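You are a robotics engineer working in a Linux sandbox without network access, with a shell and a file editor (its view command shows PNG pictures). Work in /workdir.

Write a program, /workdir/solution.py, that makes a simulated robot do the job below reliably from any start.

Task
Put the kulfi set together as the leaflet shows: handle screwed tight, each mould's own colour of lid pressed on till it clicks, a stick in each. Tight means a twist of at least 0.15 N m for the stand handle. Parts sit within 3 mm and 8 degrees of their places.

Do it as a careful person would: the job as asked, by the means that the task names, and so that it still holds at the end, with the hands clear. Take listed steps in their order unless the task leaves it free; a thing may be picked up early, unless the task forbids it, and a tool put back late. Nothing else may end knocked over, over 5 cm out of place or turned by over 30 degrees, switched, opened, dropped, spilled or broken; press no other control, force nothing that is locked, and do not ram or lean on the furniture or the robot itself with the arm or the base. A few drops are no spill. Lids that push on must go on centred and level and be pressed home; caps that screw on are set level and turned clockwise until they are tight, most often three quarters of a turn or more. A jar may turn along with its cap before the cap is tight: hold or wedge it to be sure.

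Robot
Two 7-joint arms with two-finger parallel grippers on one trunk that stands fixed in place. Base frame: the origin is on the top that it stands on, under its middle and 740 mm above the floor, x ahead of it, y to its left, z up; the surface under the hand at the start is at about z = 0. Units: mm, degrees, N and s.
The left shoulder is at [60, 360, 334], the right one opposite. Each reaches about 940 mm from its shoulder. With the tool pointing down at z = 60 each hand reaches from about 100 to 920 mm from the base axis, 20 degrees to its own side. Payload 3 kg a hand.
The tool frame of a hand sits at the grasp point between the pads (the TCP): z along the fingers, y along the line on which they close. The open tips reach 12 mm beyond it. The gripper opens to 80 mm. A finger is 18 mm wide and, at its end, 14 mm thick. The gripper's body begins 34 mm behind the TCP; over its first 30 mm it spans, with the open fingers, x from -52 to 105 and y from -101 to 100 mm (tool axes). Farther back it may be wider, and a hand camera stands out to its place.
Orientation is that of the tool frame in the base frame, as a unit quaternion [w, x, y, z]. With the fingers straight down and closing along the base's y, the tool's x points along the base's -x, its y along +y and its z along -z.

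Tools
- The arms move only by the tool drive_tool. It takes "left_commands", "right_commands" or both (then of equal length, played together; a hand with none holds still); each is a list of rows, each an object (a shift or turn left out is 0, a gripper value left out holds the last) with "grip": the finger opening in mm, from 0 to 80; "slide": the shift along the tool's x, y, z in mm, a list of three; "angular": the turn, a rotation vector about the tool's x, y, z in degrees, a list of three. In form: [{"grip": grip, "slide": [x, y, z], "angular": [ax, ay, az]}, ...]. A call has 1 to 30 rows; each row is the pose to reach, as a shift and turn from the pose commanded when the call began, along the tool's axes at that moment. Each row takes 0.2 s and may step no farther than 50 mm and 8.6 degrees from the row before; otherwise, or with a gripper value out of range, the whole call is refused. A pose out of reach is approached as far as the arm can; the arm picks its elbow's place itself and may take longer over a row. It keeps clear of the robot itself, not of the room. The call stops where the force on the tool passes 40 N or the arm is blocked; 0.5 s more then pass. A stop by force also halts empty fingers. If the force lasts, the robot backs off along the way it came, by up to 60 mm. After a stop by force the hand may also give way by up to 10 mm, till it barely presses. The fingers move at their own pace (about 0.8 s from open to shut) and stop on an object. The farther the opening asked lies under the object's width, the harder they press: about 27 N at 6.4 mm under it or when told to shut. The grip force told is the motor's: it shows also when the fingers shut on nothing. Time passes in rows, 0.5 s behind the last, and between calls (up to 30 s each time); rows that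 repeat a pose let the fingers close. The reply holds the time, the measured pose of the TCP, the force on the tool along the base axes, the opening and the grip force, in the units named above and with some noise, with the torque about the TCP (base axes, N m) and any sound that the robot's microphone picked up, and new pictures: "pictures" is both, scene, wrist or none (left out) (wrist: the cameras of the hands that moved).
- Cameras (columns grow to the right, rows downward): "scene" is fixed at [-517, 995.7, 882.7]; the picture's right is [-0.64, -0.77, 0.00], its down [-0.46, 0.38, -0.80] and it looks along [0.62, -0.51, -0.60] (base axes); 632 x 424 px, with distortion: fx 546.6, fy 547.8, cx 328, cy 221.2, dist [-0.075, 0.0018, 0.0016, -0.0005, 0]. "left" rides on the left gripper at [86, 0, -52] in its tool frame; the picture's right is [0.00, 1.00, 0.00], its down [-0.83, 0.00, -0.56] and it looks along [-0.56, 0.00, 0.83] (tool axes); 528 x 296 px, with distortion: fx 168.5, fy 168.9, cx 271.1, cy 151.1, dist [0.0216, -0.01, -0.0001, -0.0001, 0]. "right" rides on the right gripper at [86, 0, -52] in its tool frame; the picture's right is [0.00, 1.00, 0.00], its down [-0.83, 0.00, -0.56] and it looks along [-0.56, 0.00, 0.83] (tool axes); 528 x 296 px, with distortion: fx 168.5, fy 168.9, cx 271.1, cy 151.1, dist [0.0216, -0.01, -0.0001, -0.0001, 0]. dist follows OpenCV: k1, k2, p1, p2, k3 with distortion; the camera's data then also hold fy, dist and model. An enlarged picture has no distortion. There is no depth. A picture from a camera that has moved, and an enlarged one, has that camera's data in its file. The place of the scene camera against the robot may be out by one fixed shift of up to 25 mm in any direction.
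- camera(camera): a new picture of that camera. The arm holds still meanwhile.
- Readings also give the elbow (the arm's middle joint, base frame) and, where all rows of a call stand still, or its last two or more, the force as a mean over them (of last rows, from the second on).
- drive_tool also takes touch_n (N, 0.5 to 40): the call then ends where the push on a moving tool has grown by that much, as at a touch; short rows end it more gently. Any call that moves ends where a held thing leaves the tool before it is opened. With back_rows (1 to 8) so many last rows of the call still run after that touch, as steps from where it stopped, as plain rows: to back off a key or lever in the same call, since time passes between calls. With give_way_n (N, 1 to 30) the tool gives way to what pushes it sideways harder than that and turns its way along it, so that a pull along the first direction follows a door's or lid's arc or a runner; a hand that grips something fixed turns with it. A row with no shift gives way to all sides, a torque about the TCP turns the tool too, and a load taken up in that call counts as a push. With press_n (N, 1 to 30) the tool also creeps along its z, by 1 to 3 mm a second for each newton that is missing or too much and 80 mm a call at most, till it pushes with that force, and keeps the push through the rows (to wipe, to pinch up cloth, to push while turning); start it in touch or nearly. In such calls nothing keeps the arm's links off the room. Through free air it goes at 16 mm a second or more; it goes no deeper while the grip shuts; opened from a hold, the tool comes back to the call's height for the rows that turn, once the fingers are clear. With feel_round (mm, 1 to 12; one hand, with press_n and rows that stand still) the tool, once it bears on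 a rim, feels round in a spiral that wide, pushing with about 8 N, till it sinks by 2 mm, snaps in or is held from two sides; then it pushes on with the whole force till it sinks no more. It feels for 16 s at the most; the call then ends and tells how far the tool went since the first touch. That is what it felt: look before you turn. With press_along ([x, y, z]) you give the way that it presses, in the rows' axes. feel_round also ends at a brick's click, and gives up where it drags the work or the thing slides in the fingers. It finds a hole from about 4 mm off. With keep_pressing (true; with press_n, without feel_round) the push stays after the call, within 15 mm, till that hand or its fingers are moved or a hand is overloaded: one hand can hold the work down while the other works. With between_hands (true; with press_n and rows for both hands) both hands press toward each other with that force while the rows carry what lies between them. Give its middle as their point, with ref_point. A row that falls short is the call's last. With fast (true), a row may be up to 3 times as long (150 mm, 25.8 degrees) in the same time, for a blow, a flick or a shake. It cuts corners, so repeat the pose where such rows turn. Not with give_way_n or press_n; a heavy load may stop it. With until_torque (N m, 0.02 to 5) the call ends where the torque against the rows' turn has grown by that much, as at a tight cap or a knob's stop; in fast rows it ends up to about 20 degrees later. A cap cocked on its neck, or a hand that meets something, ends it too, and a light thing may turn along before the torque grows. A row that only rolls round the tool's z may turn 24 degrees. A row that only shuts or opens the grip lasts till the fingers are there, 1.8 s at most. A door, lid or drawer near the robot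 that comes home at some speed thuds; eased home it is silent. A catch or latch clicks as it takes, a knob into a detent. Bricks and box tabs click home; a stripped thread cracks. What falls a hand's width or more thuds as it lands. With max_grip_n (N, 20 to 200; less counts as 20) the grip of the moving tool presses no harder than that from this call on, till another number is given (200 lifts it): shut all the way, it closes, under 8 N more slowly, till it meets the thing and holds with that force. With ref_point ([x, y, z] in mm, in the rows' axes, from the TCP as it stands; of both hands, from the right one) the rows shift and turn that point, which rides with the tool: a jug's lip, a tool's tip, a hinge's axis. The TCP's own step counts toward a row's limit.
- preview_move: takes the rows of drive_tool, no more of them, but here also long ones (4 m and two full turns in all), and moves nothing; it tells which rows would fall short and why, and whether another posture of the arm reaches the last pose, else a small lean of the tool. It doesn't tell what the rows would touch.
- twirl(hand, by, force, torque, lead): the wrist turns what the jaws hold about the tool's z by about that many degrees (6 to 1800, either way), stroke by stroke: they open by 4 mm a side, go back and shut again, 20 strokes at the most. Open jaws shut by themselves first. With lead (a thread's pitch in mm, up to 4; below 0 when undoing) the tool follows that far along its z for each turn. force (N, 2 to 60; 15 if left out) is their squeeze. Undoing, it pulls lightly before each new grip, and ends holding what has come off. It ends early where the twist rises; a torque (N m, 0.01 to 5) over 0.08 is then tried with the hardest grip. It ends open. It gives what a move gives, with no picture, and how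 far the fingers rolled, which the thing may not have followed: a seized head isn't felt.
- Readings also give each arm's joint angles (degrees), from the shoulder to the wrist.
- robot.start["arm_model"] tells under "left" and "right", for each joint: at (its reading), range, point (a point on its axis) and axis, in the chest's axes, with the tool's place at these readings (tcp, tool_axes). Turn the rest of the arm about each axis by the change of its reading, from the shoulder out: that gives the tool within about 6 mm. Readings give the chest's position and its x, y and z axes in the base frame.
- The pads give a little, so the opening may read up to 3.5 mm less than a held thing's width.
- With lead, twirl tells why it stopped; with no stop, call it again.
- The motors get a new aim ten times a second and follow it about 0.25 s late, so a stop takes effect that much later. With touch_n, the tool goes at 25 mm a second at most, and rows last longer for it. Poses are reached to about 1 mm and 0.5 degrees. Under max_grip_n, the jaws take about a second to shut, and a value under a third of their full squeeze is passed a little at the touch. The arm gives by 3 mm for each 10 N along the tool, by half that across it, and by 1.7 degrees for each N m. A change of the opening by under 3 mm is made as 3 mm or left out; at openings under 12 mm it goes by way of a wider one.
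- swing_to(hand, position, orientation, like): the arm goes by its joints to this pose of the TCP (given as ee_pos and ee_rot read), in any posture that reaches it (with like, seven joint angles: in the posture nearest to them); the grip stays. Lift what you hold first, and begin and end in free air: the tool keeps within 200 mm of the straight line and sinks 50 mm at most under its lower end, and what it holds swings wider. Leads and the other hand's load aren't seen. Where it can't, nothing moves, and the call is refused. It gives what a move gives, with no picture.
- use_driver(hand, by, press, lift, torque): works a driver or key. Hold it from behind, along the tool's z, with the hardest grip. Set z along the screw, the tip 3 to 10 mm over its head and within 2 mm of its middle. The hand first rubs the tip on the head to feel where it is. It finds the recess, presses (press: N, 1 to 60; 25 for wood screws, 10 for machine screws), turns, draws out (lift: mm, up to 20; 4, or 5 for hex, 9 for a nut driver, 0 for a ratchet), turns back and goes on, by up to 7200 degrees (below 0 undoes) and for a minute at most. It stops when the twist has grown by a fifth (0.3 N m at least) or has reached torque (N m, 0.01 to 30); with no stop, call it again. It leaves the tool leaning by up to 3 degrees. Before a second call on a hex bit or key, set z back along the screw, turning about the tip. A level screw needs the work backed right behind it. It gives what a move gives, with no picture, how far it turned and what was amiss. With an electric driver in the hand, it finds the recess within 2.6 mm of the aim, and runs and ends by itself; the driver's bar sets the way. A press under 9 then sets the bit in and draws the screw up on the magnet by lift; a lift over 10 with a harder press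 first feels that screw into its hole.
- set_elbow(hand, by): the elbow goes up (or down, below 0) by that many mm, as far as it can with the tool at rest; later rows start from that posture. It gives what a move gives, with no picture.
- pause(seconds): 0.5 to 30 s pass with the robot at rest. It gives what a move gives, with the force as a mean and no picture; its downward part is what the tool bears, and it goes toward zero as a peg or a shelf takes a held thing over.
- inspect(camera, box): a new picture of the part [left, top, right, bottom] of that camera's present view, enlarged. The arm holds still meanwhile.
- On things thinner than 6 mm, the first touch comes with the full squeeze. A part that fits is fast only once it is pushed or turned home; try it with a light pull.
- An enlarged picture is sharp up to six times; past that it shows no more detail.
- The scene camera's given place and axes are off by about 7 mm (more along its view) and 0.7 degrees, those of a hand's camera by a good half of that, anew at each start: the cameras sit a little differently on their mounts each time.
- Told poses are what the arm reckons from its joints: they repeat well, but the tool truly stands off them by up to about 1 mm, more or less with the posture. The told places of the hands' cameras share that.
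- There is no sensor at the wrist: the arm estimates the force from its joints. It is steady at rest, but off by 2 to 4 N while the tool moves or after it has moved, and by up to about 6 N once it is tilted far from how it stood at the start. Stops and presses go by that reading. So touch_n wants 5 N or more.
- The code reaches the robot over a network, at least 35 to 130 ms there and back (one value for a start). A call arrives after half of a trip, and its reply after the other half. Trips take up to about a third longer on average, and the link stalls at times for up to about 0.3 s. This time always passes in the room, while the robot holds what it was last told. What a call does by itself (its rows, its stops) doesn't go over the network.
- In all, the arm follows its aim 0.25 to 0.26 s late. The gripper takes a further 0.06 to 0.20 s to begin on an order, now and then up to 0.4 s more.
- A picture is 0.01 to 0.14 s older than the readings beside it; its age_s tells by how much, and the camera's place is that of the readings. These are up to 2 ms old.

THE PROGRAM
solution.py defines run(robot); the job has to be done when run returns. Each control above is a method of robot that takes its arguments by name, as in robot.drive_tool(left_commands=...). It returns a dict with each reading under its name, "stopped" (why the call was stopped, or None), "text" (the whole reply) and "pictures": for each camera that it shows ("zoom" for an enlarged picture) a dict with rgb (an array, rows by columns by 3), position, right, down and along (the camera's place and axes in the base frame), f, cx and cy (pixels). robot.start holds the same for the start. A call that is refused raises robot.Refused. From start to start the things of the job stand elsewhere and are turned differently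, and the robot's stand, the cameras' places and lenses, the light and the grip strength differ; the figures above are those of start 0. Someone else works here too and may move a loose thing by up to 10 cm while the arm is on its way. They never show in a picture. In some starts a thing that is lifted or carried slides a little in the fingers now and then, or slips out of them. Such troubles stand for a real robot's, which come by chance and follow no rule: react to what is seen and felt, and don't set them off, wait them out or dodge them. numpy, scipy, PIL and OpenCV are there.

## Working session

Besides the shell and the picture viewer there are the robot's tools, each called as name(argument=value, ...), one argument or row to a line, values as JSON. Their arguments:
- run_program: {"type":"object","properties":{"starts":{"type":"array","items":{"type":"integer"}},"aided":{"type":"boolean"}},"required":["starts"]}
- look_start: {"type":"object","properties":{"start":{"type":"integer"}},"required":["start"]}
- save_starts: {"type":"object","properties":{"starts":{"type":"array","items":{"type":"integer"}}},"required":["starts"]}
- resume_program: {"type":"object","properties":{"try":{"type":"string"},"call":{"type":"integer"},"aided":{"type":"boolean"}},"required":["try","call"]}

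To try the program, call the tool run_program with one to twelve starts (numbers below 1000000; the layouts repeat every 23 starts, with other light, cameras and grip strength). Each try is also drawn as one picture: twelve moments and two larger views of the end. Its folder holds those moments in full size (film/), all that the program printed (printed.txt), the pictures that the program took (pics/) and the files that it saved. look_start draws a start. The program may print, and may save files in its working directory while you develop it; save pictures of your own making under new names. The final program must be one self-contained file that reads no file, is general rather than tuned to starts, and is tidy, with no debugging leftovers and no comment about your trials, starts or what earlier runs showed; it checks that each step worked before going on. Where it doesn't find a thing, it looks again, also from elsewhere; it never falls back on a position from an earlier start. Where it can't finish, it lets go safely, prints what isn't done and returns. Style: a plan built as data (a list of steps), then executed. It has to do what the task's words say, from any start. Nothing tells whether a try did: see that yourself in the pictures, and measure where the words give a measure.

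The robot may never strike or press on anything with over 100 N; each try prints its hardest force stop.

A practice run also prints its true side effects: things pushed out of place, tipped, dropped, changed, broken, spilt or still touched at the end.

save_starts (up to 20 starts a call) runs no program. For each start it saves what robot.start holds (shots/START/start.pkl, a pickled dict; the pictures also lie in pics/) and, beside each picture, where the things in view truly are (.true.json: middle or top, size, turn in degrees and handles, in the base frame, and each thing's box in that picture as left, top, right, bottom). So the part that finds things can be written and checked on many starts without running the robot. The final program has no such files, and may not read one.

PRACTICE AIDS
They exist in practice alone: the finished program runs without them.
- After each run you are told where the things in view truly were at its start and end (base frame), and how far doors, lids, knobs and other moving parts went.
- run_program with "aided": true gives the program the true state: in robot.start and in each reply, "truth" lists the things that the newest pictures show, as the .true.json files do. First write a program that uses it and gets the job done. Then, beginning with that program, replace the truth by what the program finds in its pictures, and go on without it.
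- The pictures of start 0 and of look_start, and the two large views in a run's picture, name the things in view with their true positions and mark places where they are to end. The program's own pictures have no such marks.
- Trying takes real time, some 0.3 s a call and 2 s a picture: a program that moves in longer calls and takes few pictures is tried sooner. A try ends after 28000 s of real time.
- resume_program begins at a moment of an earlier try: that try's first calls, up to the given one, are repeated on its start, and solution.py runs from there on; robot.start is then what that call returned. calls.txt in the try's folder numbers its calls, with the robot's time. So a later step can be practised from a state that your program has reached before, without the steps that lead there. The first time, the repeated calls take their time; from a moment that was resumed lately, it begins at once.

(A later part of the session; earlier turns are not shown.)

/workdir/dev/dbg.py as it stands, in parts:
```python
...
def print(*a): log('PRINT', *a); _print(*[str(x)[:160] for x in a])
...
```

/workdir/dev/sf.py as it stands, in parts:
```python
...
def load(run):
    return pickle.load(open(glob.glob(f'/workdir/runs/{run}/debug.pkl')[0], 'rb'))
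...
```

run_program(
  starts=[84,107,83,77,82,51,53,55,56,57],
)

```text
start 84: the program ran to its end; ended at 1187 s after 712 calls; force stops 0; side effects: none; picture: runs/037_start84/film.png
truly, at the start (base frame, mm): kulfi stand base middle [248.0, 185.0, 37.0], turned -104.0 degrees; mould holder middle [448.0, 136.0, 11.0], turned -83.0 degrees; kulfi mould middle [190.0, 423.0, 43.0], turned -124.0 degrees; bamboo stick middle [128.0, -68.0, 67.0], turned -107.0 degrees; kulfi mould middle [470.0, 361.0, 43.0], turned -66.0 degrees; bamboo stick middle [118.0, -101.0, 67.0], turned -107.0 degrees; kulfi mould middle [322.0, 441.0, 43.0], turned -57.0 degrees; bamboo stick middle [108.0, -133.0, 67.0], turned -107.0 degrees; kulfi mould middle [272.0, 511.0, 43.0], turned -59.0 degrees; bamboo stick middle [99.0, -166.0, 67.0], turned -107.0 degrees; kulfi mould middle [164.0, 579.0, 43.0], turned -81.0 degrees; bamboo stick middle [89.0, -199.0, 67.0], turned -107.0 degrees; kulfi mould middle [454.0, 538.0, 43.0], turned -111.0 degrees; bamboo stick middle [79.0, -231.0, 67.0], turned -107.0 degrees; stand handle middle [211.0, 489.0, 44.0], turned -103.0 degrees; mould lid middle [268.0, 11.0, 10.0], turned -87.0 degrees
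truly, at the end (base frame, mm): kulfi stand base middle [371.0, 133.0, 37.0], turned -105.0 degrees; mould holder middle [371.0, 133.0, 55.0], turned -105.0 degrees; kulfi mould middle [385.0, 187.0, 49.0], turned 140.0 degrees; bamboo stick middle [357.0, 80.0, 73.0], turned -114.0 degrees; kulfi mould middle [410.0, 94.0, 49.0], turned -51.0 degrees; kulfi mould middle [316.0, 119.0, 49.0], turned -173.0 degrees; bamboo stick middle [426.0, 149.0, 73.0], turned -19.0 degrees; kulfi mould middle [356.0, 80.0, 49.0], turned -176.0 degrees; bamboo stick middle [385.0, 187.0, 73.0], turned -74.0 degrees; kulfi mould middle [331.0, 173.0, 49.0], turned -107.0 degrees; bamboo stick middle [330.0, 173.0, 73.0], turned -118.0 degrees; kulfi mould middle [425.0, 148.0, 49.0], turned 122.0 degrees; bamboo stick middle [316.0, 118.0, 73.0], turned -2.0 degrees; stand handle middle [371.0, 133.0, 110.0], turned 155.0 degrees; mould lid middle [385.0, 187.0, 91.0], turned -66.0 degrees; mould lid middle [331.0, 173.0, 91.0], turned 95.0 degrees
press a yellow lid on mould 3: the fingers missed the yellow lid
put a stick in lid 6: the fingers met something over the stick
take the hand clear: there is no way there
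take the hand clear: the arm could not look round
The kulfi set is put together.

start 107: the program ran to its end; ended at 1126 s after 675 calls; force stops 0; side effects: none; picture: runs/037_start107/film.png
truly, at the start (base frame, mm): kulfi stand base middle [248.0, 185.0, 37.0], turned -104.0 degrees; mould holder middle [448.0, 136.0, 11.0], turned -83.0 degrees; kulfi mould middle [190.0, 423.0, 43.0], turned -124.0 degrees; kulfi mould middle [470.0, 361.0, 43.0], turned -66.0 degrees; kulfi mould middle [322.0, 441.0, 43.0], turned -57.0 degrees; kulfi mould middle [272.0, 511.0, 43.0], turned -59.0 degrees; kulfi mould middle [164.0, 579.0, 43.0], turned -81.0 degrees; kulfi mould middle [454.0, 538.0, 43.0], turned -111.0 degrees; stand handle middle [211.0, 489.0, 44.0], turned -103.0 degrees; mould lid middle [268.0, 11.0, 10.0], turned -87.0 degrees; mould lid middle [424.0, -19.0, 10.0], turned -104.0 degrees; mould lid middle [350.0, -9.0, 10.0], turned -84.0 degrees; mould lid middle [259.0, -73.0, 10.0], turned -73.0 degrees; mould lid middle [357.0, -95.0, 10.0], turned -106.0 degrees; mould lid middle [450.0, -121.0, 10.0], turned -58.0 degrees; leaflet middle [677.0, 227.0, 133.0], turned -88.0 degrees
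truly, at the end (base frame, mm): kulfi stand base middle [377.0, 127.0, 37.0], turned -102.0 degrees; mould holder middle [377.0, 127.0, 55.0], turned -102.0 degrees; kulfi mould middle [389.0, 182.0, 49.0], turned 147.0 degrees; bamboo stick middle [365.0, 72.0, 73.0], turned -102.0 degrees; kulfi mould middle [418.0, 90.0, 49.0], turned -52.0 degrees; bamboo stick middle [418.0, 90.0, 73.0], turned -66.0 degrees; kulfi mould middle [323.0, 110.0, 49.0], turned 175.0 degrees; bamboo stick middle [429.0, 144.0, 73.0], turned -13.0 degrees; kulfi mould middle [365.0, 73.0, 49.0], turned -147.0 degrees; bamboo stick middle [388.0, 182.0, 73.0], turned -64.0 degrees; kulfi mould middle [334.0, 165.0, 49.0], turned -104.0 degrees; bamboo stick middle [334.0, 164.0, 73.0], turned -112.0 degrees; kulfi mould middle [429.0, 144.0, 49.0], turned 123.0 degrees; bamboo stick middle [323.0, 110.0, 73.0], turned -7.0 degrees; stand handle middle [377.0, 127.0, 110.0], turned -138.0 degrees; mould lid middle [389.0, 182.0, 91.0], turned -59.0 degrees
The kulfi set is put together.

start 83: the program ran to its end; ended at 1167 s after 713 calls; force stops 0; side effects: none; picture: runs/037_start83/film.png
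truly, at the start (base frame, mm): kulfi stand base middle [251.0, 143.0, 37.0], turned -80.0 degrees; mould holder middle [460.0, 160.0, 11.0], turned -78.0 degrees; kulfi mould middle [284.0, 378.0, 43.0], turned -117.0 degrees; kulfi mould middle [408.0, 347.0, 43.0], turned -53.0 degrees; kulfi mould middle [402.0, 467.0, 43.0], turned -99.0 degrees; kulfi mould middle [304.0, 453.0, 43.0], turned -63.0 degrees; bamboo stick middle [103.0, -155.0, 67.0], turned -93.0 degrees; kulfi mould middle [164.0, 436.0, 43.0], turned -126.0 degrees; bamboo stick middle [101.0, -189.0, 67.0], turned -93.0 degrees; kulfi mould middle [485.0, 506.0, 43.0], turned -68.0 degrees; bamboo stick middle [99.0, -223.0, 67.0], turned -93.0 degrees; stand handle middle [181.0, 340.0, 44.0], turned -103.0 degrees; mould lid middle [329.0, -1.0, 10.0], turned -73.0 degrees; mould lid middle [466.0, -69.0, 10.0], turned -74.0 degrees; mould lid middle [253.0, -110.0, 10.0], turned -59.0 degrees; mould lid middle [216.0, -288.0, 10.0], turned -85.0 degrees
truly, at the end (base frame, mm): kulfi stand base middle [380.0, 139.0, 37.0], turned -79.0 degrees; mould holder middle [381.0, 139.0, 55.0], turned -79.0 degrees; kulfi mould middle [369.0, 194.0, 49.0], turned -72.0 degrees; bamboo stick middle [390.0, 85.0, 73.0], turned -78.0 degrees; kulfi mould middle [433.0, 120.0, 49.0], turned -22.0 degrees; kulfi mould middle [338.0, 102.0, 49.0], turned 168.0 degrees; kulfi mould middle [390.0, 84.0, 49.0], turned -116.0 degrees; bamboo stick middle [369.0, 194.0, 73.0], turned -66.0 degrees; kulfi mould middle [327.0, 157.0, 49.0], turned -137.0 degrees; bamboo stick middle [327.0, 157.0, 73.0], turned -176.0 degrees; kulfi mould middle [422.0, 176.0, 49.0], turned -171.0 degrees; bamboo stick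 middle [337.0, 103.0, 73.0], turned 9.0 degrees; stand handle middle [380.0, 139.0, 110.0], turned -61.0 degrees; mould lid middle [390.0, 84.0, 91.0], turned -49.0 degrees; mould lid middle [433.0, 120.0, 91.0], turned -60.0 degrees; mould lid middle [338.0, 102.0, 91.0], turned -78.0 degrees
stand a pink mould in seat 4: the arm stopped: stopped in row 5 (left hand): the held thing left the tool; the commanded pose is now the measured one
press a pink lid on mould 4: there is no way there
press a pink lid on mould 4: the arm could not look round
The kulfi set is put together.

start 77: the program ran to its end; ended at 947 s after 562 calls; force stops 0; side effects: none; picture: runs/037_start77/film.png
truly, at the start (base frame, mm): kulfi stand base middle [228.0, 145.0, 37.0], turned -86.0 degrees; mould holder middle [429.0, 165.0, 11.0], turned -83.0 degrees; kulfi mould middle [389.0, 305.0, 43.0], turned -73.0 degrees; bamboo stick middle [103.0, -90.0, 67.0], turned -64.0 degrees; kulfi mould middle [298.0, 332.0, 43.0], turned -67.0 degrees; bamboo stick middle [118.0, -120.0, 67.0], turned -64.0 degrees; kulfi mould middle [280.0, 422.0, 43.0], turned -97.0 degrees; bamboo stick middle [132.0, -151.0, 67.0], turned -64.0 degrees; kulfi mould middle [461.0, 430.0, 43.0], turned -51.0 degrees; bamboo stick middle [147.0, -181.0, 67.0], turned -64.0 degrees; kulfi mould middle [245.0, 536.0, 43.0], turned -53.0 degrees; bamboo stick middle [162.0, -212.0, 67.0], turned -64.0 degrees; kulfi mould middle [369.0, 549.0, 43.0], turned -94.0 degrees; bamboo stick middle [177.0, -243.0, 67.0], turned -64.0 degrees; stand handle middle [185.0, 466.0, 44.0], turned -123.0 degrees; mould lid middle [353.0, 1.0, 10.0], turned -84.0 degrees
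truly, at the end (base frame, mm): kulfi stand base middle [391.0, 146.0, 37.0], turned -84.0 degrees; mould holder middle [391.0, 146.0, 55.0], turned -84.0 degrees; kulfi mould middle [384.0, 203.0, 49.0], turned -13.0 degrees; bamboo stick middle [397.0, 91.0, 73.0], turned -36.0 degrees; kulfi mould middle [339.0, 169.0, 49.0], turned 150.0 degrees; bamboo stick middle [442.0, 123.0, 73.0], turned -10.0 degrees; kulfi mould middle [345.0, 114.0, 49.0], turned 174.0 degrees; bamboo stick middle [436.0, 180.0, 73.0], turned 45.0 degrees; kulfi mould middle [396.0, 91.0, 49.0], turned -93.0 degrees; bamboo stick middle [385.0, 202.0, 73.0], turned -72.0 degrees; kulfi mould middle [441.0, 123.0, 49.0], turned -101.0 degrees; bamboo stick middle [339.0, 169.0, 73.0], turned -152.0 degrees; kulfi mould middle [436.0, 180.0, 49.0], turned 151.0 degrees; bamboo stick middle [345.0, 114.0, 73.0], turned 51.0 degrees; stand handle middle [391.0, 146.0, 110.0], turned -136.0 degrees; mould lid middle [384.0, 203.0, 91.0], turned -59.0 degrees
The kulfi set is put together.

start 82: the program ran to its end; ended at 1084 s after 645 calls; force stops 0; side effects: none; picture: runs/037_start82/film.png
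truly, at the start (base frame, mm): kulfi stand base middle [252.0, 170.0, 37.0], turned -70.0 degrees; mould holder middle [464.0, 162.0, 11.0], turned -88.0 degrees; kulfi mould middle [213.0, 307.0, 43.0], turned -86.0 degrees; bamboo stick middle [90.0, -75.0, 67.0], turned -65.0 degrees; kulfi mould middle [286.0, 375.0, 43.0], turned -111.0 degrees; bamboo stick middle [104.0, -106.0, 67.0], turned -65.0 degrees; kulfi mould middle [361.0, 353.0, 43.0], turned -127.0 degrees; bamboo stick middle [119.0, -137.0, 67.0], turned -65.0 degrees; kulfi mould middle [431.0, 454.0, 43.0], turned -105.0 degrees; bamboo stick middle [133.0, -168.0, 67.0], turned -65.0 degrees; bamboo stick middle [147.0, -199.0, 67.0], turned -65.0 degrees; kulfi mould middle [253.0, 453.0, 43.0], turned -91.0 degrees; bamboo stick middle [161.0, -230.0, 67.0], turned -65.0 degrees; mould lid middle [370.0, -12.0, 10.0], turned -86.0 degrees; mould lid middle [248.0, -4.0, 10.0], turned -85.0 degrees; mould lid middle [277.0, -68.0, 10.0], turned -89.0 degrees
truly, at the end (base frame, mm): kulfi stand base middle [368.0, 131.0, 37.0], turned -71.0 degrees; mould holder middle [368.0, 130.0, 55.0], turned -71.0 degrees; kulfi mould middle [349.0, 183.0, 49.0], turned -63.0 degrees; kulfi mould middle [422.0, 120.0, 49.0], turned -102.0 degrees; kulfi mould middle [404.0, 173.0, 49.0], turned -64.0 degrees; bamboo stick middle [385.0, 77.0, 73.0], turned -35.0 degrees; kulfi mould middle [385.0, 78.0, 49.0], turned -136.0 degrees; bamboo stick middle [350.0, 183.0, 73.0], turned -103.0 degrees; kulfi mould middle [313.0, 142.0, 49.0], turned 82.0 degrees; bamboo stick middle [312.0, 142.0, 73.0], turned 7.0 degrees; kulfi mould middle [330.0, 89.0, 49.0], turned -162.0 degrees; bamboo stick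 middle [331.0, 89.0, 73.0], turned 48.0 degrees; stand handle middle [368.0, 131.0, 110.0], turned 48.0 degrees; mould lid middle [349.0, 183.0, 91.0], turned -68.0 degrees; mould lid middle [313.0, 142.0, 91.0], turned -157.0 degrees; mould lid middle [404.0, 173.0, 91.0], turned -16.0 degrees
stand a yellow mould in seat 3: the arm stopped: stopped in row 4 (left hand): the held thing left the tool; the commanded pose is now the measured one
The kulfi set is put together.

start 51: the program ran to its end; ended at 1012 s after 581 calls; force stops 0; side effects: none; picture: runs/037_start51/film.png
truly, at the start (base frame, mm): kulfi stand base middle [237.0, 359.0, 37.0], turned -72.0 degrees; mould holder middle [443.0, 253.0, 11.0], turned -87.0 degrees; kulfi mould middle [313.0, 525.0, 43.0], turned -119.0 degrees; bamboo stick middle [165.0, 138.0, 67.0], turned -81.0 degrees; kulfi mould middle [435.0, 536.0, 43.0], turned -78.0 degrees; bamboo stick middle [170.0, 104.0, 67.0], turned -81.0 degrees; kulfi mould middle [264.0, 638.0, 43.0], turned -71.0 degrees; bamboo stick middle [176.0, 71.0, 67.0], turned -81.0 degrees; kulfi mould middle [390.0, 669.0, 43.0], turned -89.0 degrees; bamboo stick middle [181.0, 37.0, 67.0], turned -81.0 degrees; kulfi mould middle [222.0, 774.0, 43.0], turned -119.0 degrees; bamboo stick middle [187.0, 4.0, 67.0], turned -81.0 degrees; kulfi mould middle [378.0, 744.0, 43.0], turned -51.0 degrees; bamboo stick middle [192.0, -30.0, 67.0], turned -81.0 degrees; mould lid middle [275.0, 134.0, 10.0], turned -71.0 degrees; mould lid middle [392.0, 107.0, 10.0], turned -84.0 degrees
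truly, at the end (base frame, mm): kulfi stand base middle [419.0, 258.0, 37.0], turned -76.0 degrees; mould holder middle [419.0, 258.0, 55.0], turned -16.0 degrees; kulfi mould middle [432.0, 204.0, 49.0], turned -179.0 degrees; bamboo stick middle [379.0, 219.0, 73.0], turned -106.0 degrees; kulfi mould middle [366.0, 273.0, 49.0], turned 110.0 degrees; bamboo stick middle [365.0, 273.0, 73.0], turned -27.0 degrees; kulfi mould middle [379.0, 219.0, 49.0], turned 166.0 degrees; bamboo stick middle [406.0, 313.0, 73.0], turned 62.0 degrees; kulfi mould middle [406.0, 313.0, 49.0], turned -153.0 degrees; bamboo stick middle [432.0, 205.0, 73.0], turned -89.0 degrees; kulfi mould middle [472.0, 242.0, 49.0], turned -153.0 degrees; bamboo stick middle [472.0, 243.0, 73.0], turned -20.0 degrees; kulfi mould middle [460.0, 298.0, 49.0], turned 173.0 degrees; bamboo stick middle [460.0, 298.0, 73.0], turned 36.0 degrees; stand handle middle [419.0, 258.0, 110.0], turned 149.0 degrees; mould lid middle [406.0, 313.0, 91.0], turned 165.0 degrees
The kulfi set is put together.

start 53: the program ran to its end; ended at 1002 s after 582 calls; force stops 0; side effects: none; picture: runs/037_start53/film.png
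truly, at the start (base frame, mm): kulfi stand base middle [229.0, 226.0, 37.0], turned -89.0 degrees; mould holder middle [423.0, 321.0, 11.0], turned -88.0 degrees; kulfi mould middle [226.0, 361.0, 43.0], turned -83.0 degrees; kulfi mould middle [376.0, 510.0, 43.0], turned -90.0 degrees; bamboo stick middle [132.0, 4.0, 67.0], turned -79.0 degrees; kulfi mould middle [300.0, 436.0, 43.0], turned -69.0 degrees; bamboo stick middle [139.0, -29.0, 67.0], turned -79.0 degrees; kulfi mould middle [292.0, 549.0, 43.0], turned -112.0 degrees; bamboo stick middle [145.0, -63.0, 67.0], turned -79.0 degrees; kulfi mould middle [147.0, 663.0, 43.0], turned -126.0 degrees; bamboo stick middle [151.0, -96.0, 67.0], turned -79.0 degrees; kulfi mould middle [212.0, 623.0, 43.0], turned -72.0 degrees; bamboo stick middle [158.0, -130.0, 67.0], turned -79.0 degrees; stand handle middle [182.0, 542.0, 44.0], turned -97.0 degrees; mould lid middle [227.0, 37.0, 10.0], turned -93.0 degrees; mould lid middle [415.0, 40.0, 10.0], turned -74.0 degrees
truly, at the end (base frame, mm): kulfi stand base middle [414.0, 193.0, 37.0], turned -90.0 degrees; mould holder middle [415.0, 193.0, 55.0], turned -150.0 degrees; kulfi mould middle [415.0, 249.0, 49.0], turned -138.0 degrees; bamboo stick middle [366.0, 165.0, 73.0], turned 68.0 degrees; kulfi mould middle [462.0, 165.0, 49.0], turned -91.0 degrees; bamboo stick middle [364.0, 221.0, 73.0], turned -3.0 degrees; kulfi mould middle [366.0, 165.0, 49.0], turned -164.0 degrees; bamboo stick middle [415.0, 250.0, 73.0], turned -56.0 degrees; kulfi mould middle [414.0, 138.0, 49.0], turned -178.0 degrees; bamboo stick middle [462.0, 220.0, 73.0], turned 39.0 degrees; kulfi mould middle [365.0, 221.0, 49.0], turned 2.0 degrees; bamboo stick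 middle [461.0, 164.0, 73.0], turned -11.0 degrees; kulfi mould middle [462.0, 221.0, 49.0], turned -91.0 degrees; bamboo stick middle [414.0, 137.0, 73.0], turned -53.0 degrees; stand handle middle [414.0, 193.0, 110.0], turned -130.0 degrees; mould lid middle [415.0, 249.0, 91.0], turned 92.0 degrees
The kulfi set is put together.

start 55: the program ran to its end; ended at 1118 s after 653 calls; force stops 1, the hardest at 40 N; side effects: none; picture: runs/037_start55/film.png
truly, at the start (base frame, mm): kulfi stand base middle [233.0, 271.0, 37.0], turned -59.0 degrees; mould holder middle [451.0, 235.0, 11.0], turned -86.0 degrees; kulfi mould middle [147.0, 469.0, 43.0], turned -89.0 degrees; bamboo stick middle [199.0, 82.0, 67.0], turned -104.0 degrees; kulfi mould middle [464.0, 446.0, 43.0], turned -98.0 degrees; bamboo stick middle [191.0, 49.0, 67.0], turned -104.0 degrees; kulfi mould middle [149.0, 526.0, 43.0], turned -99.0 degrees; bamboo stick middle [183.0, 16.0, 67.0], turned -104.0 degrees; kulfi mould middle [370.0, 507.0, 43.0], turned -80.0 degrees; bamboo stick middle [175.0, -17.0, 67.0], turned -104.0 degrees; kulfi mould middle [248.0, 538.0, 43.0], turned -99.0 degrees; bamboo stick middle [167.0, -50.0, 67.0], turned -104.0 degrees; kulfi mould middle [301.0, 624.0, 43.0], turned -86.0 degrees; bamboo stick middle [159.0, -83.0, 67.0], turned -104.0 degrees; mould lid middle [319.0, 108.0, 10.0], turned -118.0 degrees; mould lid middle [359.0, 27.0, 10.0], turned -103.0 degrees
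truly, at the end (base frame, mm): kulfi stand base middle [420.0, 223.0, 37.0], turned -60.0 degrees; mould holder middle [420.0, 222.0, 55.0], turned -60.0 degrees; kulfi mould middle [448.0, 271.0, 49.0], turned 166.0 degrees; bamboo stick middle [363.0, 223.0, 73.0], turned -66.0 degrees; kulfi mould middle [448.0, 173.0, 49.0], turned -124.0 degrees; bamboo stick middle [475.0, 221.0, 73.0], turned -37.0 degrees; kulfi mould middle [364.0, 223.0, 49.0], turned 92.0 degrees; bamboo stick middle [392.0, 175.0, 73.0], turned -138.0 degrees; kulfi mould middle [392.0, 175.0, 49.0], turned -164.0 degrees; bamboo stick middle [448.0, 173.0, 73.0], turned -71.0 degrees; kulfi mould middle [392.0, 270.0, 49.0], turned -77.0 degrees; bamboo stick middle [392.0, 271.0, 73.0], turned -64.0 degrees; kulfi mould middle [475.0, 222.0, 49.0], turned -81.0 degrees; bamboo stick middle [448.0, 271.0, 73.0], turned 32.0 degrees; stand handle middle [420.0, 223.0, 110.0], turned 168.0 degrees; mould lid middle [448.0, 271.0, 91.0], turned -7.0 degrees
slide the base clear of the arm: the stand is not where it was
stand a green mould in seat 2: the arm stopped: stopped in row 4 (left hand): the held thing left the tool; the commanded pose is now the measured one
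The kulfi set is put together.

start 56: the program ran to its end; ended at 1556 s after 906 calls; force stops 1, the hardest at 40 N; side effects: none; picture: runs/037_start56/film.png
truly, at the start (base frame, mm): kulfi stand base middle [280.0, 317.0, 37.0], turned -105.0 degrees; mould holder middle [351.0, 70.0, 11.0], turned -137.0 degrees; kulfi mould middle [434.0, 405.0, 43.0], turned -149.0 degrees; kulfi mould middle [522.0, 368.0, 43.0], turned -168.0 degrees; bamboo stick middle [18.0, 194.0, 67.0], turned -126.0 degrees; kulfi mould middle [417.0, 573.0, 43.0], turned -139.0 degrees; bamboo stick middle [-2.0, 166.0, 67.0], turned -126.0 degrees; kulfi mould middle [468.0, 478.0, 43.0], turned -113.0 degrees; bamboo stick middle [-22.0, 139.0, 67.0], turned -126.0 degrees; kulfi mould middle [494.0, 597.0, 43.0], turned -168.0 degrees; bamboo stick middle [-42.0, 111.0, 67.0], turned -126.0 degrees; kulfi mould middle [565.0, 461.0, 43.0], turned -161.0 degrees; bamboo stick middle [-62.0, 84.0, 67.0], turned -126.0 degrees; stand handle middle [333.0, 607.0, 44.0], turned -103.0 degrees; mould lid middle [173.0, 181.0, 10.0], turned -132.0 degrees; mould lid middle [195.0, 102.0, 10.0], turned -123.0 degrees
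truly, at the end (base frame, mm): kulfi stand base middle [441.0, 275.0, 37.0], turned -110.0 degrees; mould holder middle [441.0, 275.0, 55.0], turned -110.0 degrees; kulfi mould middle [460.0, 328.0, 49.0], turned -167.0 degrees; bamboo stick middle [385.0, 264.0, 73.0], turned -166.0 degrees; kulfi mould middle [476.0, 232.0, 49.0], turned 97.0 degrees; bamboo stick middle [405.0, 317.0, 73.0], turned -118.0 degrees; kulfi mould middle [386.0, 264.0, 49.0], turned 87.0 degrees; bamboo stick middle [460.0, 328.0, 73.0], turned 68.0 degrees; kulfi mould middle [422.0, 222.0, 49.0], turned 170.0 degrees; bamboo stick middle [476.0, 231.0, 73.0], turned -9.0 degrees; kulfi mould middle [404.0, 318.0, 49.0], turned 156.0 degrees; bamboo stick middle [497.0, 285.0, 73.0], turned 50.0 degrees; kulfi mould middle [496.0, 285.0, 49.0], turned -109.0 degrees; bamboo stick middle [422.0, 223.0, 73.0], turned -7.0 degrees; stand handle middle [441.0, 275.0, 110.0], turned -131.0 degrees; mould lid middle [422.0, 222.0, 91.0], turned 179.0 degrees
stand a green mould in seat 2: the arm stopped: stopped in row 9 (left hand): the held thing left the tool; the commanded pose is now the measured one
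press a yellow lid on mould 6: the yellow lid is not where it was
put a stick in lid 5: the arm stopped: stopped in row 20 (left hand): the held thing left the tool; the commanded pose is now the measured one
put a stick in lid 6: the stick is not in its place
The kulfi set is put together.

start 57: the program ran to its end; ended at 1229 s after 712 calls; force stops 0; side effects: none; picture: runs/037_start57/film.png
truly, at the start (base frame, mm): kulfi stand base middle [356.0, 349.0, 37.0], turned -126.0 degrees; mould holder middle [459.0, 152.0, 11.0], turned -120.0 degrees; kulfi mould middle [412.0, 576.0, 43.0], turned -144.0 degrees; bamboo stick middle [112.0, 219.0, 67.0], turned -147.0 degrees; kulfi mould middle [460.0, 509.0, 43.0], turned -120.0 degrees; bamboo stick middle [84.0, 201.0, 67.0], turned -147.0 degrees; kulfi mould middle [564.0, 529.0, 43.0], turned -129.0 degrees; bamboo stick middle [55.0, 182.0, 67.0], turned -147.0 degrees; kulfi mould middle [710.0, 392.0, 43.0], turned -138.0 degrees; bamboo stick middle [26.0, 164.0, 67.0], turned -147.0 degrees; kulfi mould middle [618.0, 616.0, 43.0], turned -107.0 degrees; bamboo stick middle [-2.0, 146.0, 67.0], turned -147.0 degrees; kulfi mould middle [649.0, 466.0, 43.0], turned -102.0 degrees; bamboo stick middle [-31.0, 127.0, 67.0], turned -147.0 degrees; stand handle middle [489.0, 568.0, 44.0], turned -154.0 degrees; mould lid middle [215.0, 227.0, 10.0], turned -148.0 degrees
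truly, at the end (base frame, mm): kulfi stand base middle [445.0, 329.0, 37.0], turned -125.0 degrees; mould holder middle [445.0, 329.0, 55.0], turned -65.0 degrees; kulfi mould middle [477.0, 376.0, 49.0], turned 117.0 degrees; bamboo stick middle [389.0, 334.0, 73.0], turned -178.0 degrees; kulfi mould middle [468.0, 279.0, 49.0], turned -156.0 degrees; bamboo stick middle [421.0, 380.0, 73.0], turned 13.0 degrees; kulfi mould middle [389.0, 334.0, 49.0], turned 160.0 degrees; bamboo stick middle [476.0, 375.0, 73.0], turned -58.0 degrees; kulfi mould middle [413.0, 283.0, 49.0], turned -119.0 degrees; bamboo stick middle [500.0, 325.0, 73.0], turned -26.0 degrees; kulfi mould middle [421.0, 380.0, 49.0], turned -138.0 degrees; bamboo stick middle [469.0, 279.0, 73.0], turned -23.0 degrees; kulfi mould middle [500.0, 324.0, 49.0], turned -67.0 degrees; bamboo stick middle [414.0, 282.0, 73.0], turned -114.0 degrees; stand handle middle [445.0, 329.0, 110.0], turned -149.0 degrees; mould lid middle [413.0, 283.0, 91.0], turned -100.0 degrees
stand a green mould in seat 2: the arm stopped: stopped in row 6 (left hand): the held thing left the tool; the commanded pose is now the measured one
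press a pink lid on mould 4: the arm stopped: stopped in row 7 (left hand): the held thing left the tool; the commanded pose is now the measured one
The kulfi set is put together.
```

```bash
cd /workdir; grep -n "PRINT" runs/037_start84/log.txt runs/037_start83/log.txt runs/037_start56/log.txt | cut -c1-150; dev/lg 037_start84 1030 1190 200 | awk '!/preview/ || n++<14'
```

```text
runs/037_start84/log.txt:212:659 PRINT press a yellow lid on mould 3: the fingers missed the yellow lid
runs/037_start84/log.txt:331:1048 PRINT put a stick in lid 6: the fingers met something over the stick
runs/037_start84/log.txt:370:1138 PRINT take the hand clear: there is no way there
runs/037_start84/log.txt:379:1148 PRINT take the hand clear: the arm could not look round
runs/037_start84/log.txt:391:1186 PRINT The kulfi set is put together.
runs/037_start83/log.txt:157:477 PRINT stand a pink mould in seat 4: the arm stopped: stopped in row 5 (left hand): the held thing left the tool; the 
runs/037_start83/log.txt:268:792 PRINT press a pink lid on mould 4: there is no way there
runs/037_start83/log.txt:287:818 PRINT press a pink lid on mould 4: the arm could not look round
runs/037_start83/log.txt:387:1167 PRINT The kulfi set is put together.
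runs/037_start56/log.txt:119:374 PRINT stand a green mould in seat 2: the arm stopped: stopped in row 9 (left hand): the held thing left the tool; the
runs/037_start56/log.txt:311:908 PRINT press a yellow lid on mould 6: the yellow lid is not where it was
runs/037_start56/log.txt:400:1228 PRINT put a stick in lid 5: the arm stopped: stopped in row 20 (left hand): the held thing left the tool; the comman
runs/037_start56/log.txt:446:1397 PRINT put a stick in lid 6: the stick is not in its place
runs/037_start56/log.txt:491:1556 PRINT The kulfi set is put together.
1033 descend 13.9
1036 fit93 #607 stick q=0.79 d=[0.1 0.8 -0.3] [1.4 -0.4 0 ] 
1036 STEP #607 put a stick in lid 6 cpu 70
1041 go [-88 590 109 -15 0 -27] cost 191.6 e604
1042 fit94 #611 block q=0.78 d=[0.1 0.4 -0.2] [0 0 -0.2] 
1048 text time_s: 1047.8 left_ee_pos: [77.8, -229.8, 120.6] left_ee_rot: [0.144, 0.766, 0.599, -0.184] left_force: [1.4, 0.5, -0.4] left_wrist_torque: [-0.11, 0.09, -0.11] left_finger_gap: 18.5 left_g
1048 descend 11.8
1048 PRINT put a stick in lid 6: the fingers met something over the stick
1050 text time_s: 1050.5 left_ee_pos: [78.0, -229.0, 198.6] left_ee_rot: [0.144, 0.766, 0.599, -0.184] left_force: [0.6, -0.3, -2.1] left_wrist_torque: [-0.26, -0.11, -0.1] left_finger_gap: 28.4 left_
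1050 preview short: row 3 (row 3: the arm would meet the other arm; short by 4.0 mm and 0.0 degrees; another posture of the arm reaches the last pose)
1050 preview short: row 1 (row 1: the arm would meet the other arm; short by 6.0 mm and 0.0 degrees; another posture of the arm reaches the last pose)
1050 preview short: row 3 (row 3: the arm would meet the other arm; short by 4.0 mm and 0.0 degrees; another posture of the arm reaches the last pose)
1050 preview short: row 1 (row 1: the arm would meet the other arm; short by 6.0 mm and 0.0 degrees; another posture of the arm reaches the last pose)
1050 preview short: row 2 (row 2: the arm would meet the other arm; short by 4.0 mm and 0.0 degrees; another posture of the arm reaches the last pose)
1050 preview short: row 2 (row 2: the arm would meet the other arm; short by 8.0 mm and 0.0 degrees; another posture of the arm reaches the last pose)
1059 go [5 340 320 0 0 38] cost 0.0 e615
1067 go [30 400 320 0 0 15] cost 0.0 e660
1070 go [70 340 320 0 0 35] cost 0.0 e658
1070 check_stock 3 missing {('stick', 'wood'): 1} l-(709,229) bw(102,-148) bw(370,133)
1078 go [-86 498 152 31 0 0] cost 0.9 e629
1082 go [-85 497 152 -21 0 0] cost 0.2 e626
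1084 go [-84 501 152 -51 0 0] cost 0.8 e620
1089 go [-87 492 151 -149 0 15] cost 3.0 e621
1089 fit95 #645 block q=0.74 d=[-0.5 -0.6 0.4] [0 0 0.1] 
1089 fit96 #645 block q=0.70 d=[0.4 0.1 0.2] [0 0 0.] 
1089 fit97 #645 block q=0.67 d=[0.5 0 0.1] [0 0 -0.] 
1089 fit98 #645 block q=0.72 d=[-0.6 -1 -0.1] [0 0 -0.1] 
1098 go [-36 380 160 0 0 0] cost 5.4 rise 5.4 e648
1098 fit99 #649 holder q=0.64 d=[0 0.3 -0.1] [0 0 -0.] 
1098 STEP #649 put a stick in lid 6 cpu 75
1104 go [-88 591 109 -4 0 -36] cost 193.2 e604
1107 fit100 #653 block q=0.90 d=[-0.5 1.9 0 ] [0 0 0.3] 
1114 descend -1.2
1117 take_hold stick [77 -229 68] lean 0 gap 5.6 moves 0
1126 go [-43 353 116 55 0 -36] cost 7.1 rise 18.6 e624
1126 fit101 #661 yellow lid q=0.70 d=[-2.7 0.2 -0.2] [0 0.1 0 ] 
1135 descend 18.8
1138 fit102 #667 stick q=0.74 d=[-0.2 -0.1 -0.2] [0.1 0 0 ] 
1138 STEP #667 take the hand clear cpu 76
1138 preview short: row 8 (row 8: joint 5 at its end (1 is at the shoulder); short by 31.0 mm and 4.0 degrees; another posture of the arm reaches the last pose)
1138 preview short: row 7 (row 7: joint 5 at its end (1 is at the shoulder); short by 31.0 mm and 7.0 degrees; another posture of the arm reaches the last pose)
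1138 preview short: row 7 (row 7: joint 1 at its end (1 is at the shoulder); short by 6.0 mm and 3.0 degrees; another posture of the arm reaches the last pose)
1138 preview short: row 7 (row 7: joint 5 at its end (1 is at the shoulder); short by 8.0 mm and 2.0 degrees; another posture of the arm reaches the last pose)
1138 preview short: row 3 (row 3: joint 1 at its end (1 is at the shoulder); short by 41.0 mm and 5.0 degrees; another posture of the arm reaches the last pose)
1138 preview short: row 11 (row 11: joint 5 at its end (1 is at the shoulder); short by 6.0 mm and 3.0 degrees; another posture of the arm reaches the last pose)
1138 preview short: row 3 (row 3: joint 1 at its end (1 is at the shoulder); short by 3.0 mm and 0.0 degrees; another posture of the arm reaches the last pose)
1138 PRINT take the hand clear: there is no way there
1142 preview short: row 10 (row 10: joint 5 at its end (1 is at the shoulder); short by 8.0 mm and 4.0 degrees; another posture of the arm reaches the last pose)
1148 PRINT take the hand clear: the arm could not look round
1155 go [-62 340 320 -70 0 20] cost 0.0 e646
1160 go [-62 340 320 0 0 35] cost 0.0 e660
1163 go [-40 400 320 0 0 15] cost 0.0 e660
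1166 go [5 340 320 0 0 38] cost 0.0 e659
1169 go [30 400 320 0 0 15] cost 0.0 e657
1172 go [70 340 320 0 0 35] cost 0.0 e650
1174 check_stock 4 missing {} l-(709,229) bw(101,-148) bw(370,133)
1181 go [-36 380 160 0 0 0] cost 5.4 rise 5.4 e654
1181 fit103 #710 holder q=0.63 d=[0 0 -0.2] [0 0 0.1] 
1181 STEP #710 take the hand clear cpu 82
1186 go [30 400 320 0 0 15] cost 0.0 e660
1186 PRINT The kulfi set is put together.
```

```bash
cd /workdir && python3 - <<'EOF'
import pickle
s=pickle.load(open('shots/0/start.pkl','rb'))
m=s['arm_model']['left']
print([j['range'] for j in m['joints']] if 'joints' in m else m)
EOF
sed -n 228,292p runs/037_start83/log.txt | grep -v -E "fit|descend" | cut -c1-170 | awk '!/preview/ || n++<5'; grep -E " go " runs/037_start84/log.txt | sed -n '/^ *9[0-9][0-9] /,$p' | cut -c1-120 | head -30; grep "^1048.*text" runs/037_start84/log.txt | cut -c1-420
```

```text
{'at': [-31.03, -25.32, 2.47, 152.81, 1.34, 52.58, -29.61], 'range': [[-164.0, 164.0], [-99.0, 99.0], [-164.0, 164.0], [6.0, 174.0], [-164.0, 164.0], [-33.0, 179.0], [-209.0, 119.0]], 'point': [[60.0, 360.0, 0.0], [60.0, 360.0, 0.0], [-55.8, 290.3, 285.7], [9.9, 325.7, 320.9], [319.3, 499.3, 152.6], [319.3, 499.3, 152.6], [395.7, 542.7, 45.4]], 'axis': [[0.0, 0.0, -1.0], [-0.5154, 0.8569, 0.0], [0.3664, 0.2204, -0.904], [-0.4816, 0.8762, 0.0184], [-0.6897, -0.3919, 0.6089], [-0.4941, 0.8694, -0.0001], [0.0012, 0.0009, 1.0]], 'slides': [False, False, False, False, False, False, False], 'tcp': [395.6, 542.6, -54.6], 'tool_axes': [[-1.0, 0.0, 0.0012], [0.0, 1.0, -0.0009], [-0.0012, -0.0009, -1.0]]}
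687   go [-47 588  25 -13   0   0] cost 184.1 rise 0.0 q=[ 42  29   5 119  -4  32 -10] e572
695   take_hold green lid [465 -69   9] lean 0 gap 12.8 moves 0
701   go [-33 442 108  -9   0   0] cost 4.1 rise 0.0 q=[ 31   1   2 149   0  30 -10] e649
707   #432 stop row 15:  [] z 108.3 F [-1.5, -0.4, 1.6] gap 12.8
710   #433 stop row 12:  ['heard: snap'] z 106.4 F [-0.2, -1.0, 1.8] gap 12.8
713 STEP #435 press a yellow lid on mould 3 cpu 56
719   go [-60 707  25 -12   0   0] cost 184.6 rise 0.0 q=[ 51  46  12  88 -11  47  -5] e494
727   take_hold yellow lid [ 411 -252   10] lean 0 gap 13.2 moves 0
733   go [-27 407 108  33   0   0] cost 4.6 rise 0.0 q=[ 31  -4  -4 155   0  29  33] e655
739   #453 stop row 14:  [] z 108.7 F [1.0, 0.2, 0.9] gap 13.2
742   #454 stop row 10:  ['heard: snap'] z 106.7 F [-1.0, -0.2, 3.2] gap 13.2
744 STEP #456 press a pink lid on mould 4 cpu 57
753   go [-77 659  17 -67   0 -18] cost 222.9 rise 0.0 q=[ 66  38   9 106  22  32 -89] e532
762   take_hold pink lid [ 214 -288   10] lean 0 gap 44.4 moves 1
769   go [-62 399  16  48   0 -19] cost 2.4 rise 0.0 q=[ 86  27  -3 142 104 -17 -36] e579
774   #472 stop row 17:  [] z 16.1 F [0.8, 0.2, 1.4] gap 44.4
776   set_down pink lid [249   9  10] lean 0
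781   go [-62 399  25 -26   0   0] cost 9.2 rise 0.0 q=[  41   29   27  123  156  -33 -182] e575
788   #481 stop row 12:  [] z 25.4 F [0.4, -1.0, 1.3] gap 27.2
790   take_hold pink lid [248   8  10] lean 0 gap 13.2 moves 0
792   preview  short: row 7 (row 7: joint 5 at its end (1 is at the shoulder); short by 41.0 mm and 6.0 degrees; another posture of the arm reaches the last pose)
792   preview  short: row 3 (row 3: joint 5 at its end (1 is at the shoulder); short by 29.0 mm and 0.0 degrees; another posture of the arm reaches the last pose)
792   preview  short: row 8 (row 8: joint 5 at its end (1 is at the shoulder); short by 18.0 mm and 3.0 degrees; another posture of the arm reaches the last pose)
792   preview  short: row 3 (row 3: joint 5 at its end (1 is at the shoulder); short by 29.0 mm and 0.0 degrees; another posture of the arm reaches the last pose)
792 PRINT press a pink lid on mould 4: there is no way there
801   go [-62 399  26 -42   0  -2] cost 0.7 rise 0.0 q=[  35   34   34  125  142  -30 -186] e559
806   #497 stop row 17:  [] z 26.1 F [-0.6, -1.3, 0.8] gap 13.2
809   set_down pink lid [249   9  10] lean 0
810   text time_s: 809.8 left_ee_pos: [248.7, 9.2, 110.7] left_ee_rot: [0.013, 0.786, 0.618, -0.01] left_force: [0.3, 1.3, -1.5] left_wrist_torque: [0.08, 0.18, -0.2] lef
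810   preview  short: row 1 (row 1: joint 5 at its end (1 is at the shoulder); short by 7.0 mm and 0.0 degrees; another posture of the arm reaches the last pose)
818 PRINT press a pink lid on mould 4: the arm could not look round
824   go [-62 340 320 -70   0  20] cost 0.0 rise 0.0 q=[ 71 -31   0 150 -18  72 -54] e648
829   go [-62 340 320   0   0  35] cost 0.0 rise 0.0 q=[ 58 -12   4 132   0  95  -1] e660
832   go [-40 400 320   0   0  15] cost 0.0 rise 0.0 q=[ 49 -16  -8 135  -2  75   2] e660
835   go [  5 340 320   0   0  38] cost 0.0 rise 0.0 q=[ 25 -12 -28 131  -3  98   5] e658
838   go [ 30 400 320   0   0  15] cost 0.0 rise 0.0 q=[ 12 -21 -39 135 -12  77  11] e652
909   go [-37 440 115 -11   0   0] cost 1.5 rise 17.0 q=[ -9 -16  47 145  16  47 -23] e654
927   go [-84 495 109  -8   0   0] cost 184.4 rise 0.0 q=[ 18  16  65 137 -23  39   8] e629
946   go [-30 422 115  24   0   0] cost 2.0 rise 17.1 q=[ -5 -17  36 148  13  46  14] e656
965   go [-86 526 110 -22   0 -18] cost 185.9 rise 0.0 q=[ 24  15  58 143 -18  13 -12] e628
984   go [-28 366 115 -44   0 -18] cost 3.5 rise 18.0 q=[-105   49  119  164  -45   41  -18] e570
1002   go [-87 558 109 -16   0 -27] cost 189.7 rise 0.0 q=[ 37  18  43 141 -28   1   1] e615
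1022   go [-35 330 116 -79   0 -27] cost 5.8 rise 13.3 q=[-134   34  156  166   20   46 -102] e639
1041   go [-88 590 109 -15   0 -27] cost 191.6 rise 0.0 q=[-49 -22 141 129  69  18 -71] e604
1059   go [  5 340 320   0   0  38] cost 0.0 rise 0.0 q=[-108   33  111  130  -17  102   24] e615
1067   go [ 30 400 320   0   0  15] cost 0.0 rise 0.0 q=[-21 -16  -8 135  -2  76   2] e660
1070   go [ 70 340 320   0   0  35] cost 0.0 rise 0.0 q=[-40 -14 -28 132  -4  95   6] e658
1078   go [-86 498 152  31   0   0] cost 0.9 rise 0.0 q=[ 40  13  45 137 -16  35  42] e629
1082   go [-85 497 152 -21   0   0] cost 0.2 rise 0.0 q=[ 29  15  55 137 -22  36  -5] e626
1084   go [-84 501 152 -51   0   0] cost 0.8 rise 0.0 q=[ 24  18  59 136 -27  37 -32] e620
1089   go [ -87  492  151 -149    0   15] cost 3.0 rise 0.0 q=[  14   20   69  142  -60   29 -102] e621
1098   go [-36 380 160   0   0   0] cost 5.4 rise 5.4 q=[-17 -18  59 158  28  35 -20] e648
1104   go [-88 591 109  -4   0 -36] cost 193.2 rise 0.0 q=[ 65  21  31 135  46 -14 -49] e604
1126   go [-43 353 116  55   0 -36] cost 7.1 rise 18.6 q=[156  25 -94 142 160 -32 -88] e624
1155   go [-62 340 320 -70   0  20] cost 0.0 rise 0.0 q=[ 60 -32  10 150 -13  70 -58] e646
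1160   go [-62 340 320   0   0  35] cost 0.0 rise 0.0 q=[ 46 -13  15 132   2  95  -2] e660
1163   go [-40 400 320   0   0  15] cost 0.0 rise 0.0 q=[ 35 -16   5 135   1  76  -1] e660
1166   go [  5 340 320   0   0  38] cost 0.0 rise 0.0 q=[ 15 -11 -19 130  -2  98   3] e659
1169   go [ 30 400 320   0   0  15] cost 0.0 rise 0.0 q=[  1 -18 -29 135  -8  76   7] e657
1172   go [ 70 340 320   0   0  35] cost 0.0 rise 0.0 q=[-18 -19 -48 132  -8  96  11] e650
1181   go [-36 380 160   0   0   0] cost 5.4 rise 5.4 q=[ -8 -15  48 159  21  33 -15] e654
1186   go [ 30 400 320   0   0  15] cost 0.0 rise 0.0 q=[-46 -16  15 135   4  76  -4] e660
1048   text time_s: 1047.8 left_ee_pos: [77.8, -229.8, 120.6] left_ee_rot: [0.144, 0.766, 0.599, -0.184] left_force: [1.4, 0.5, -0.4] left_wrist_torque: [-0.11, 0.09, -0.11] left_finger_gap: 18.5 left_grasp_force: 0.0 left_joint angles: [-70.7, -24.5, 164.8, 126.5, 74.4, 9.8, -79.0] left_elbow: [13.2, 161.1, 588.0] left hand out of reach, approached as far as the arm can: row 17 (row 17: the arm would meet th
```

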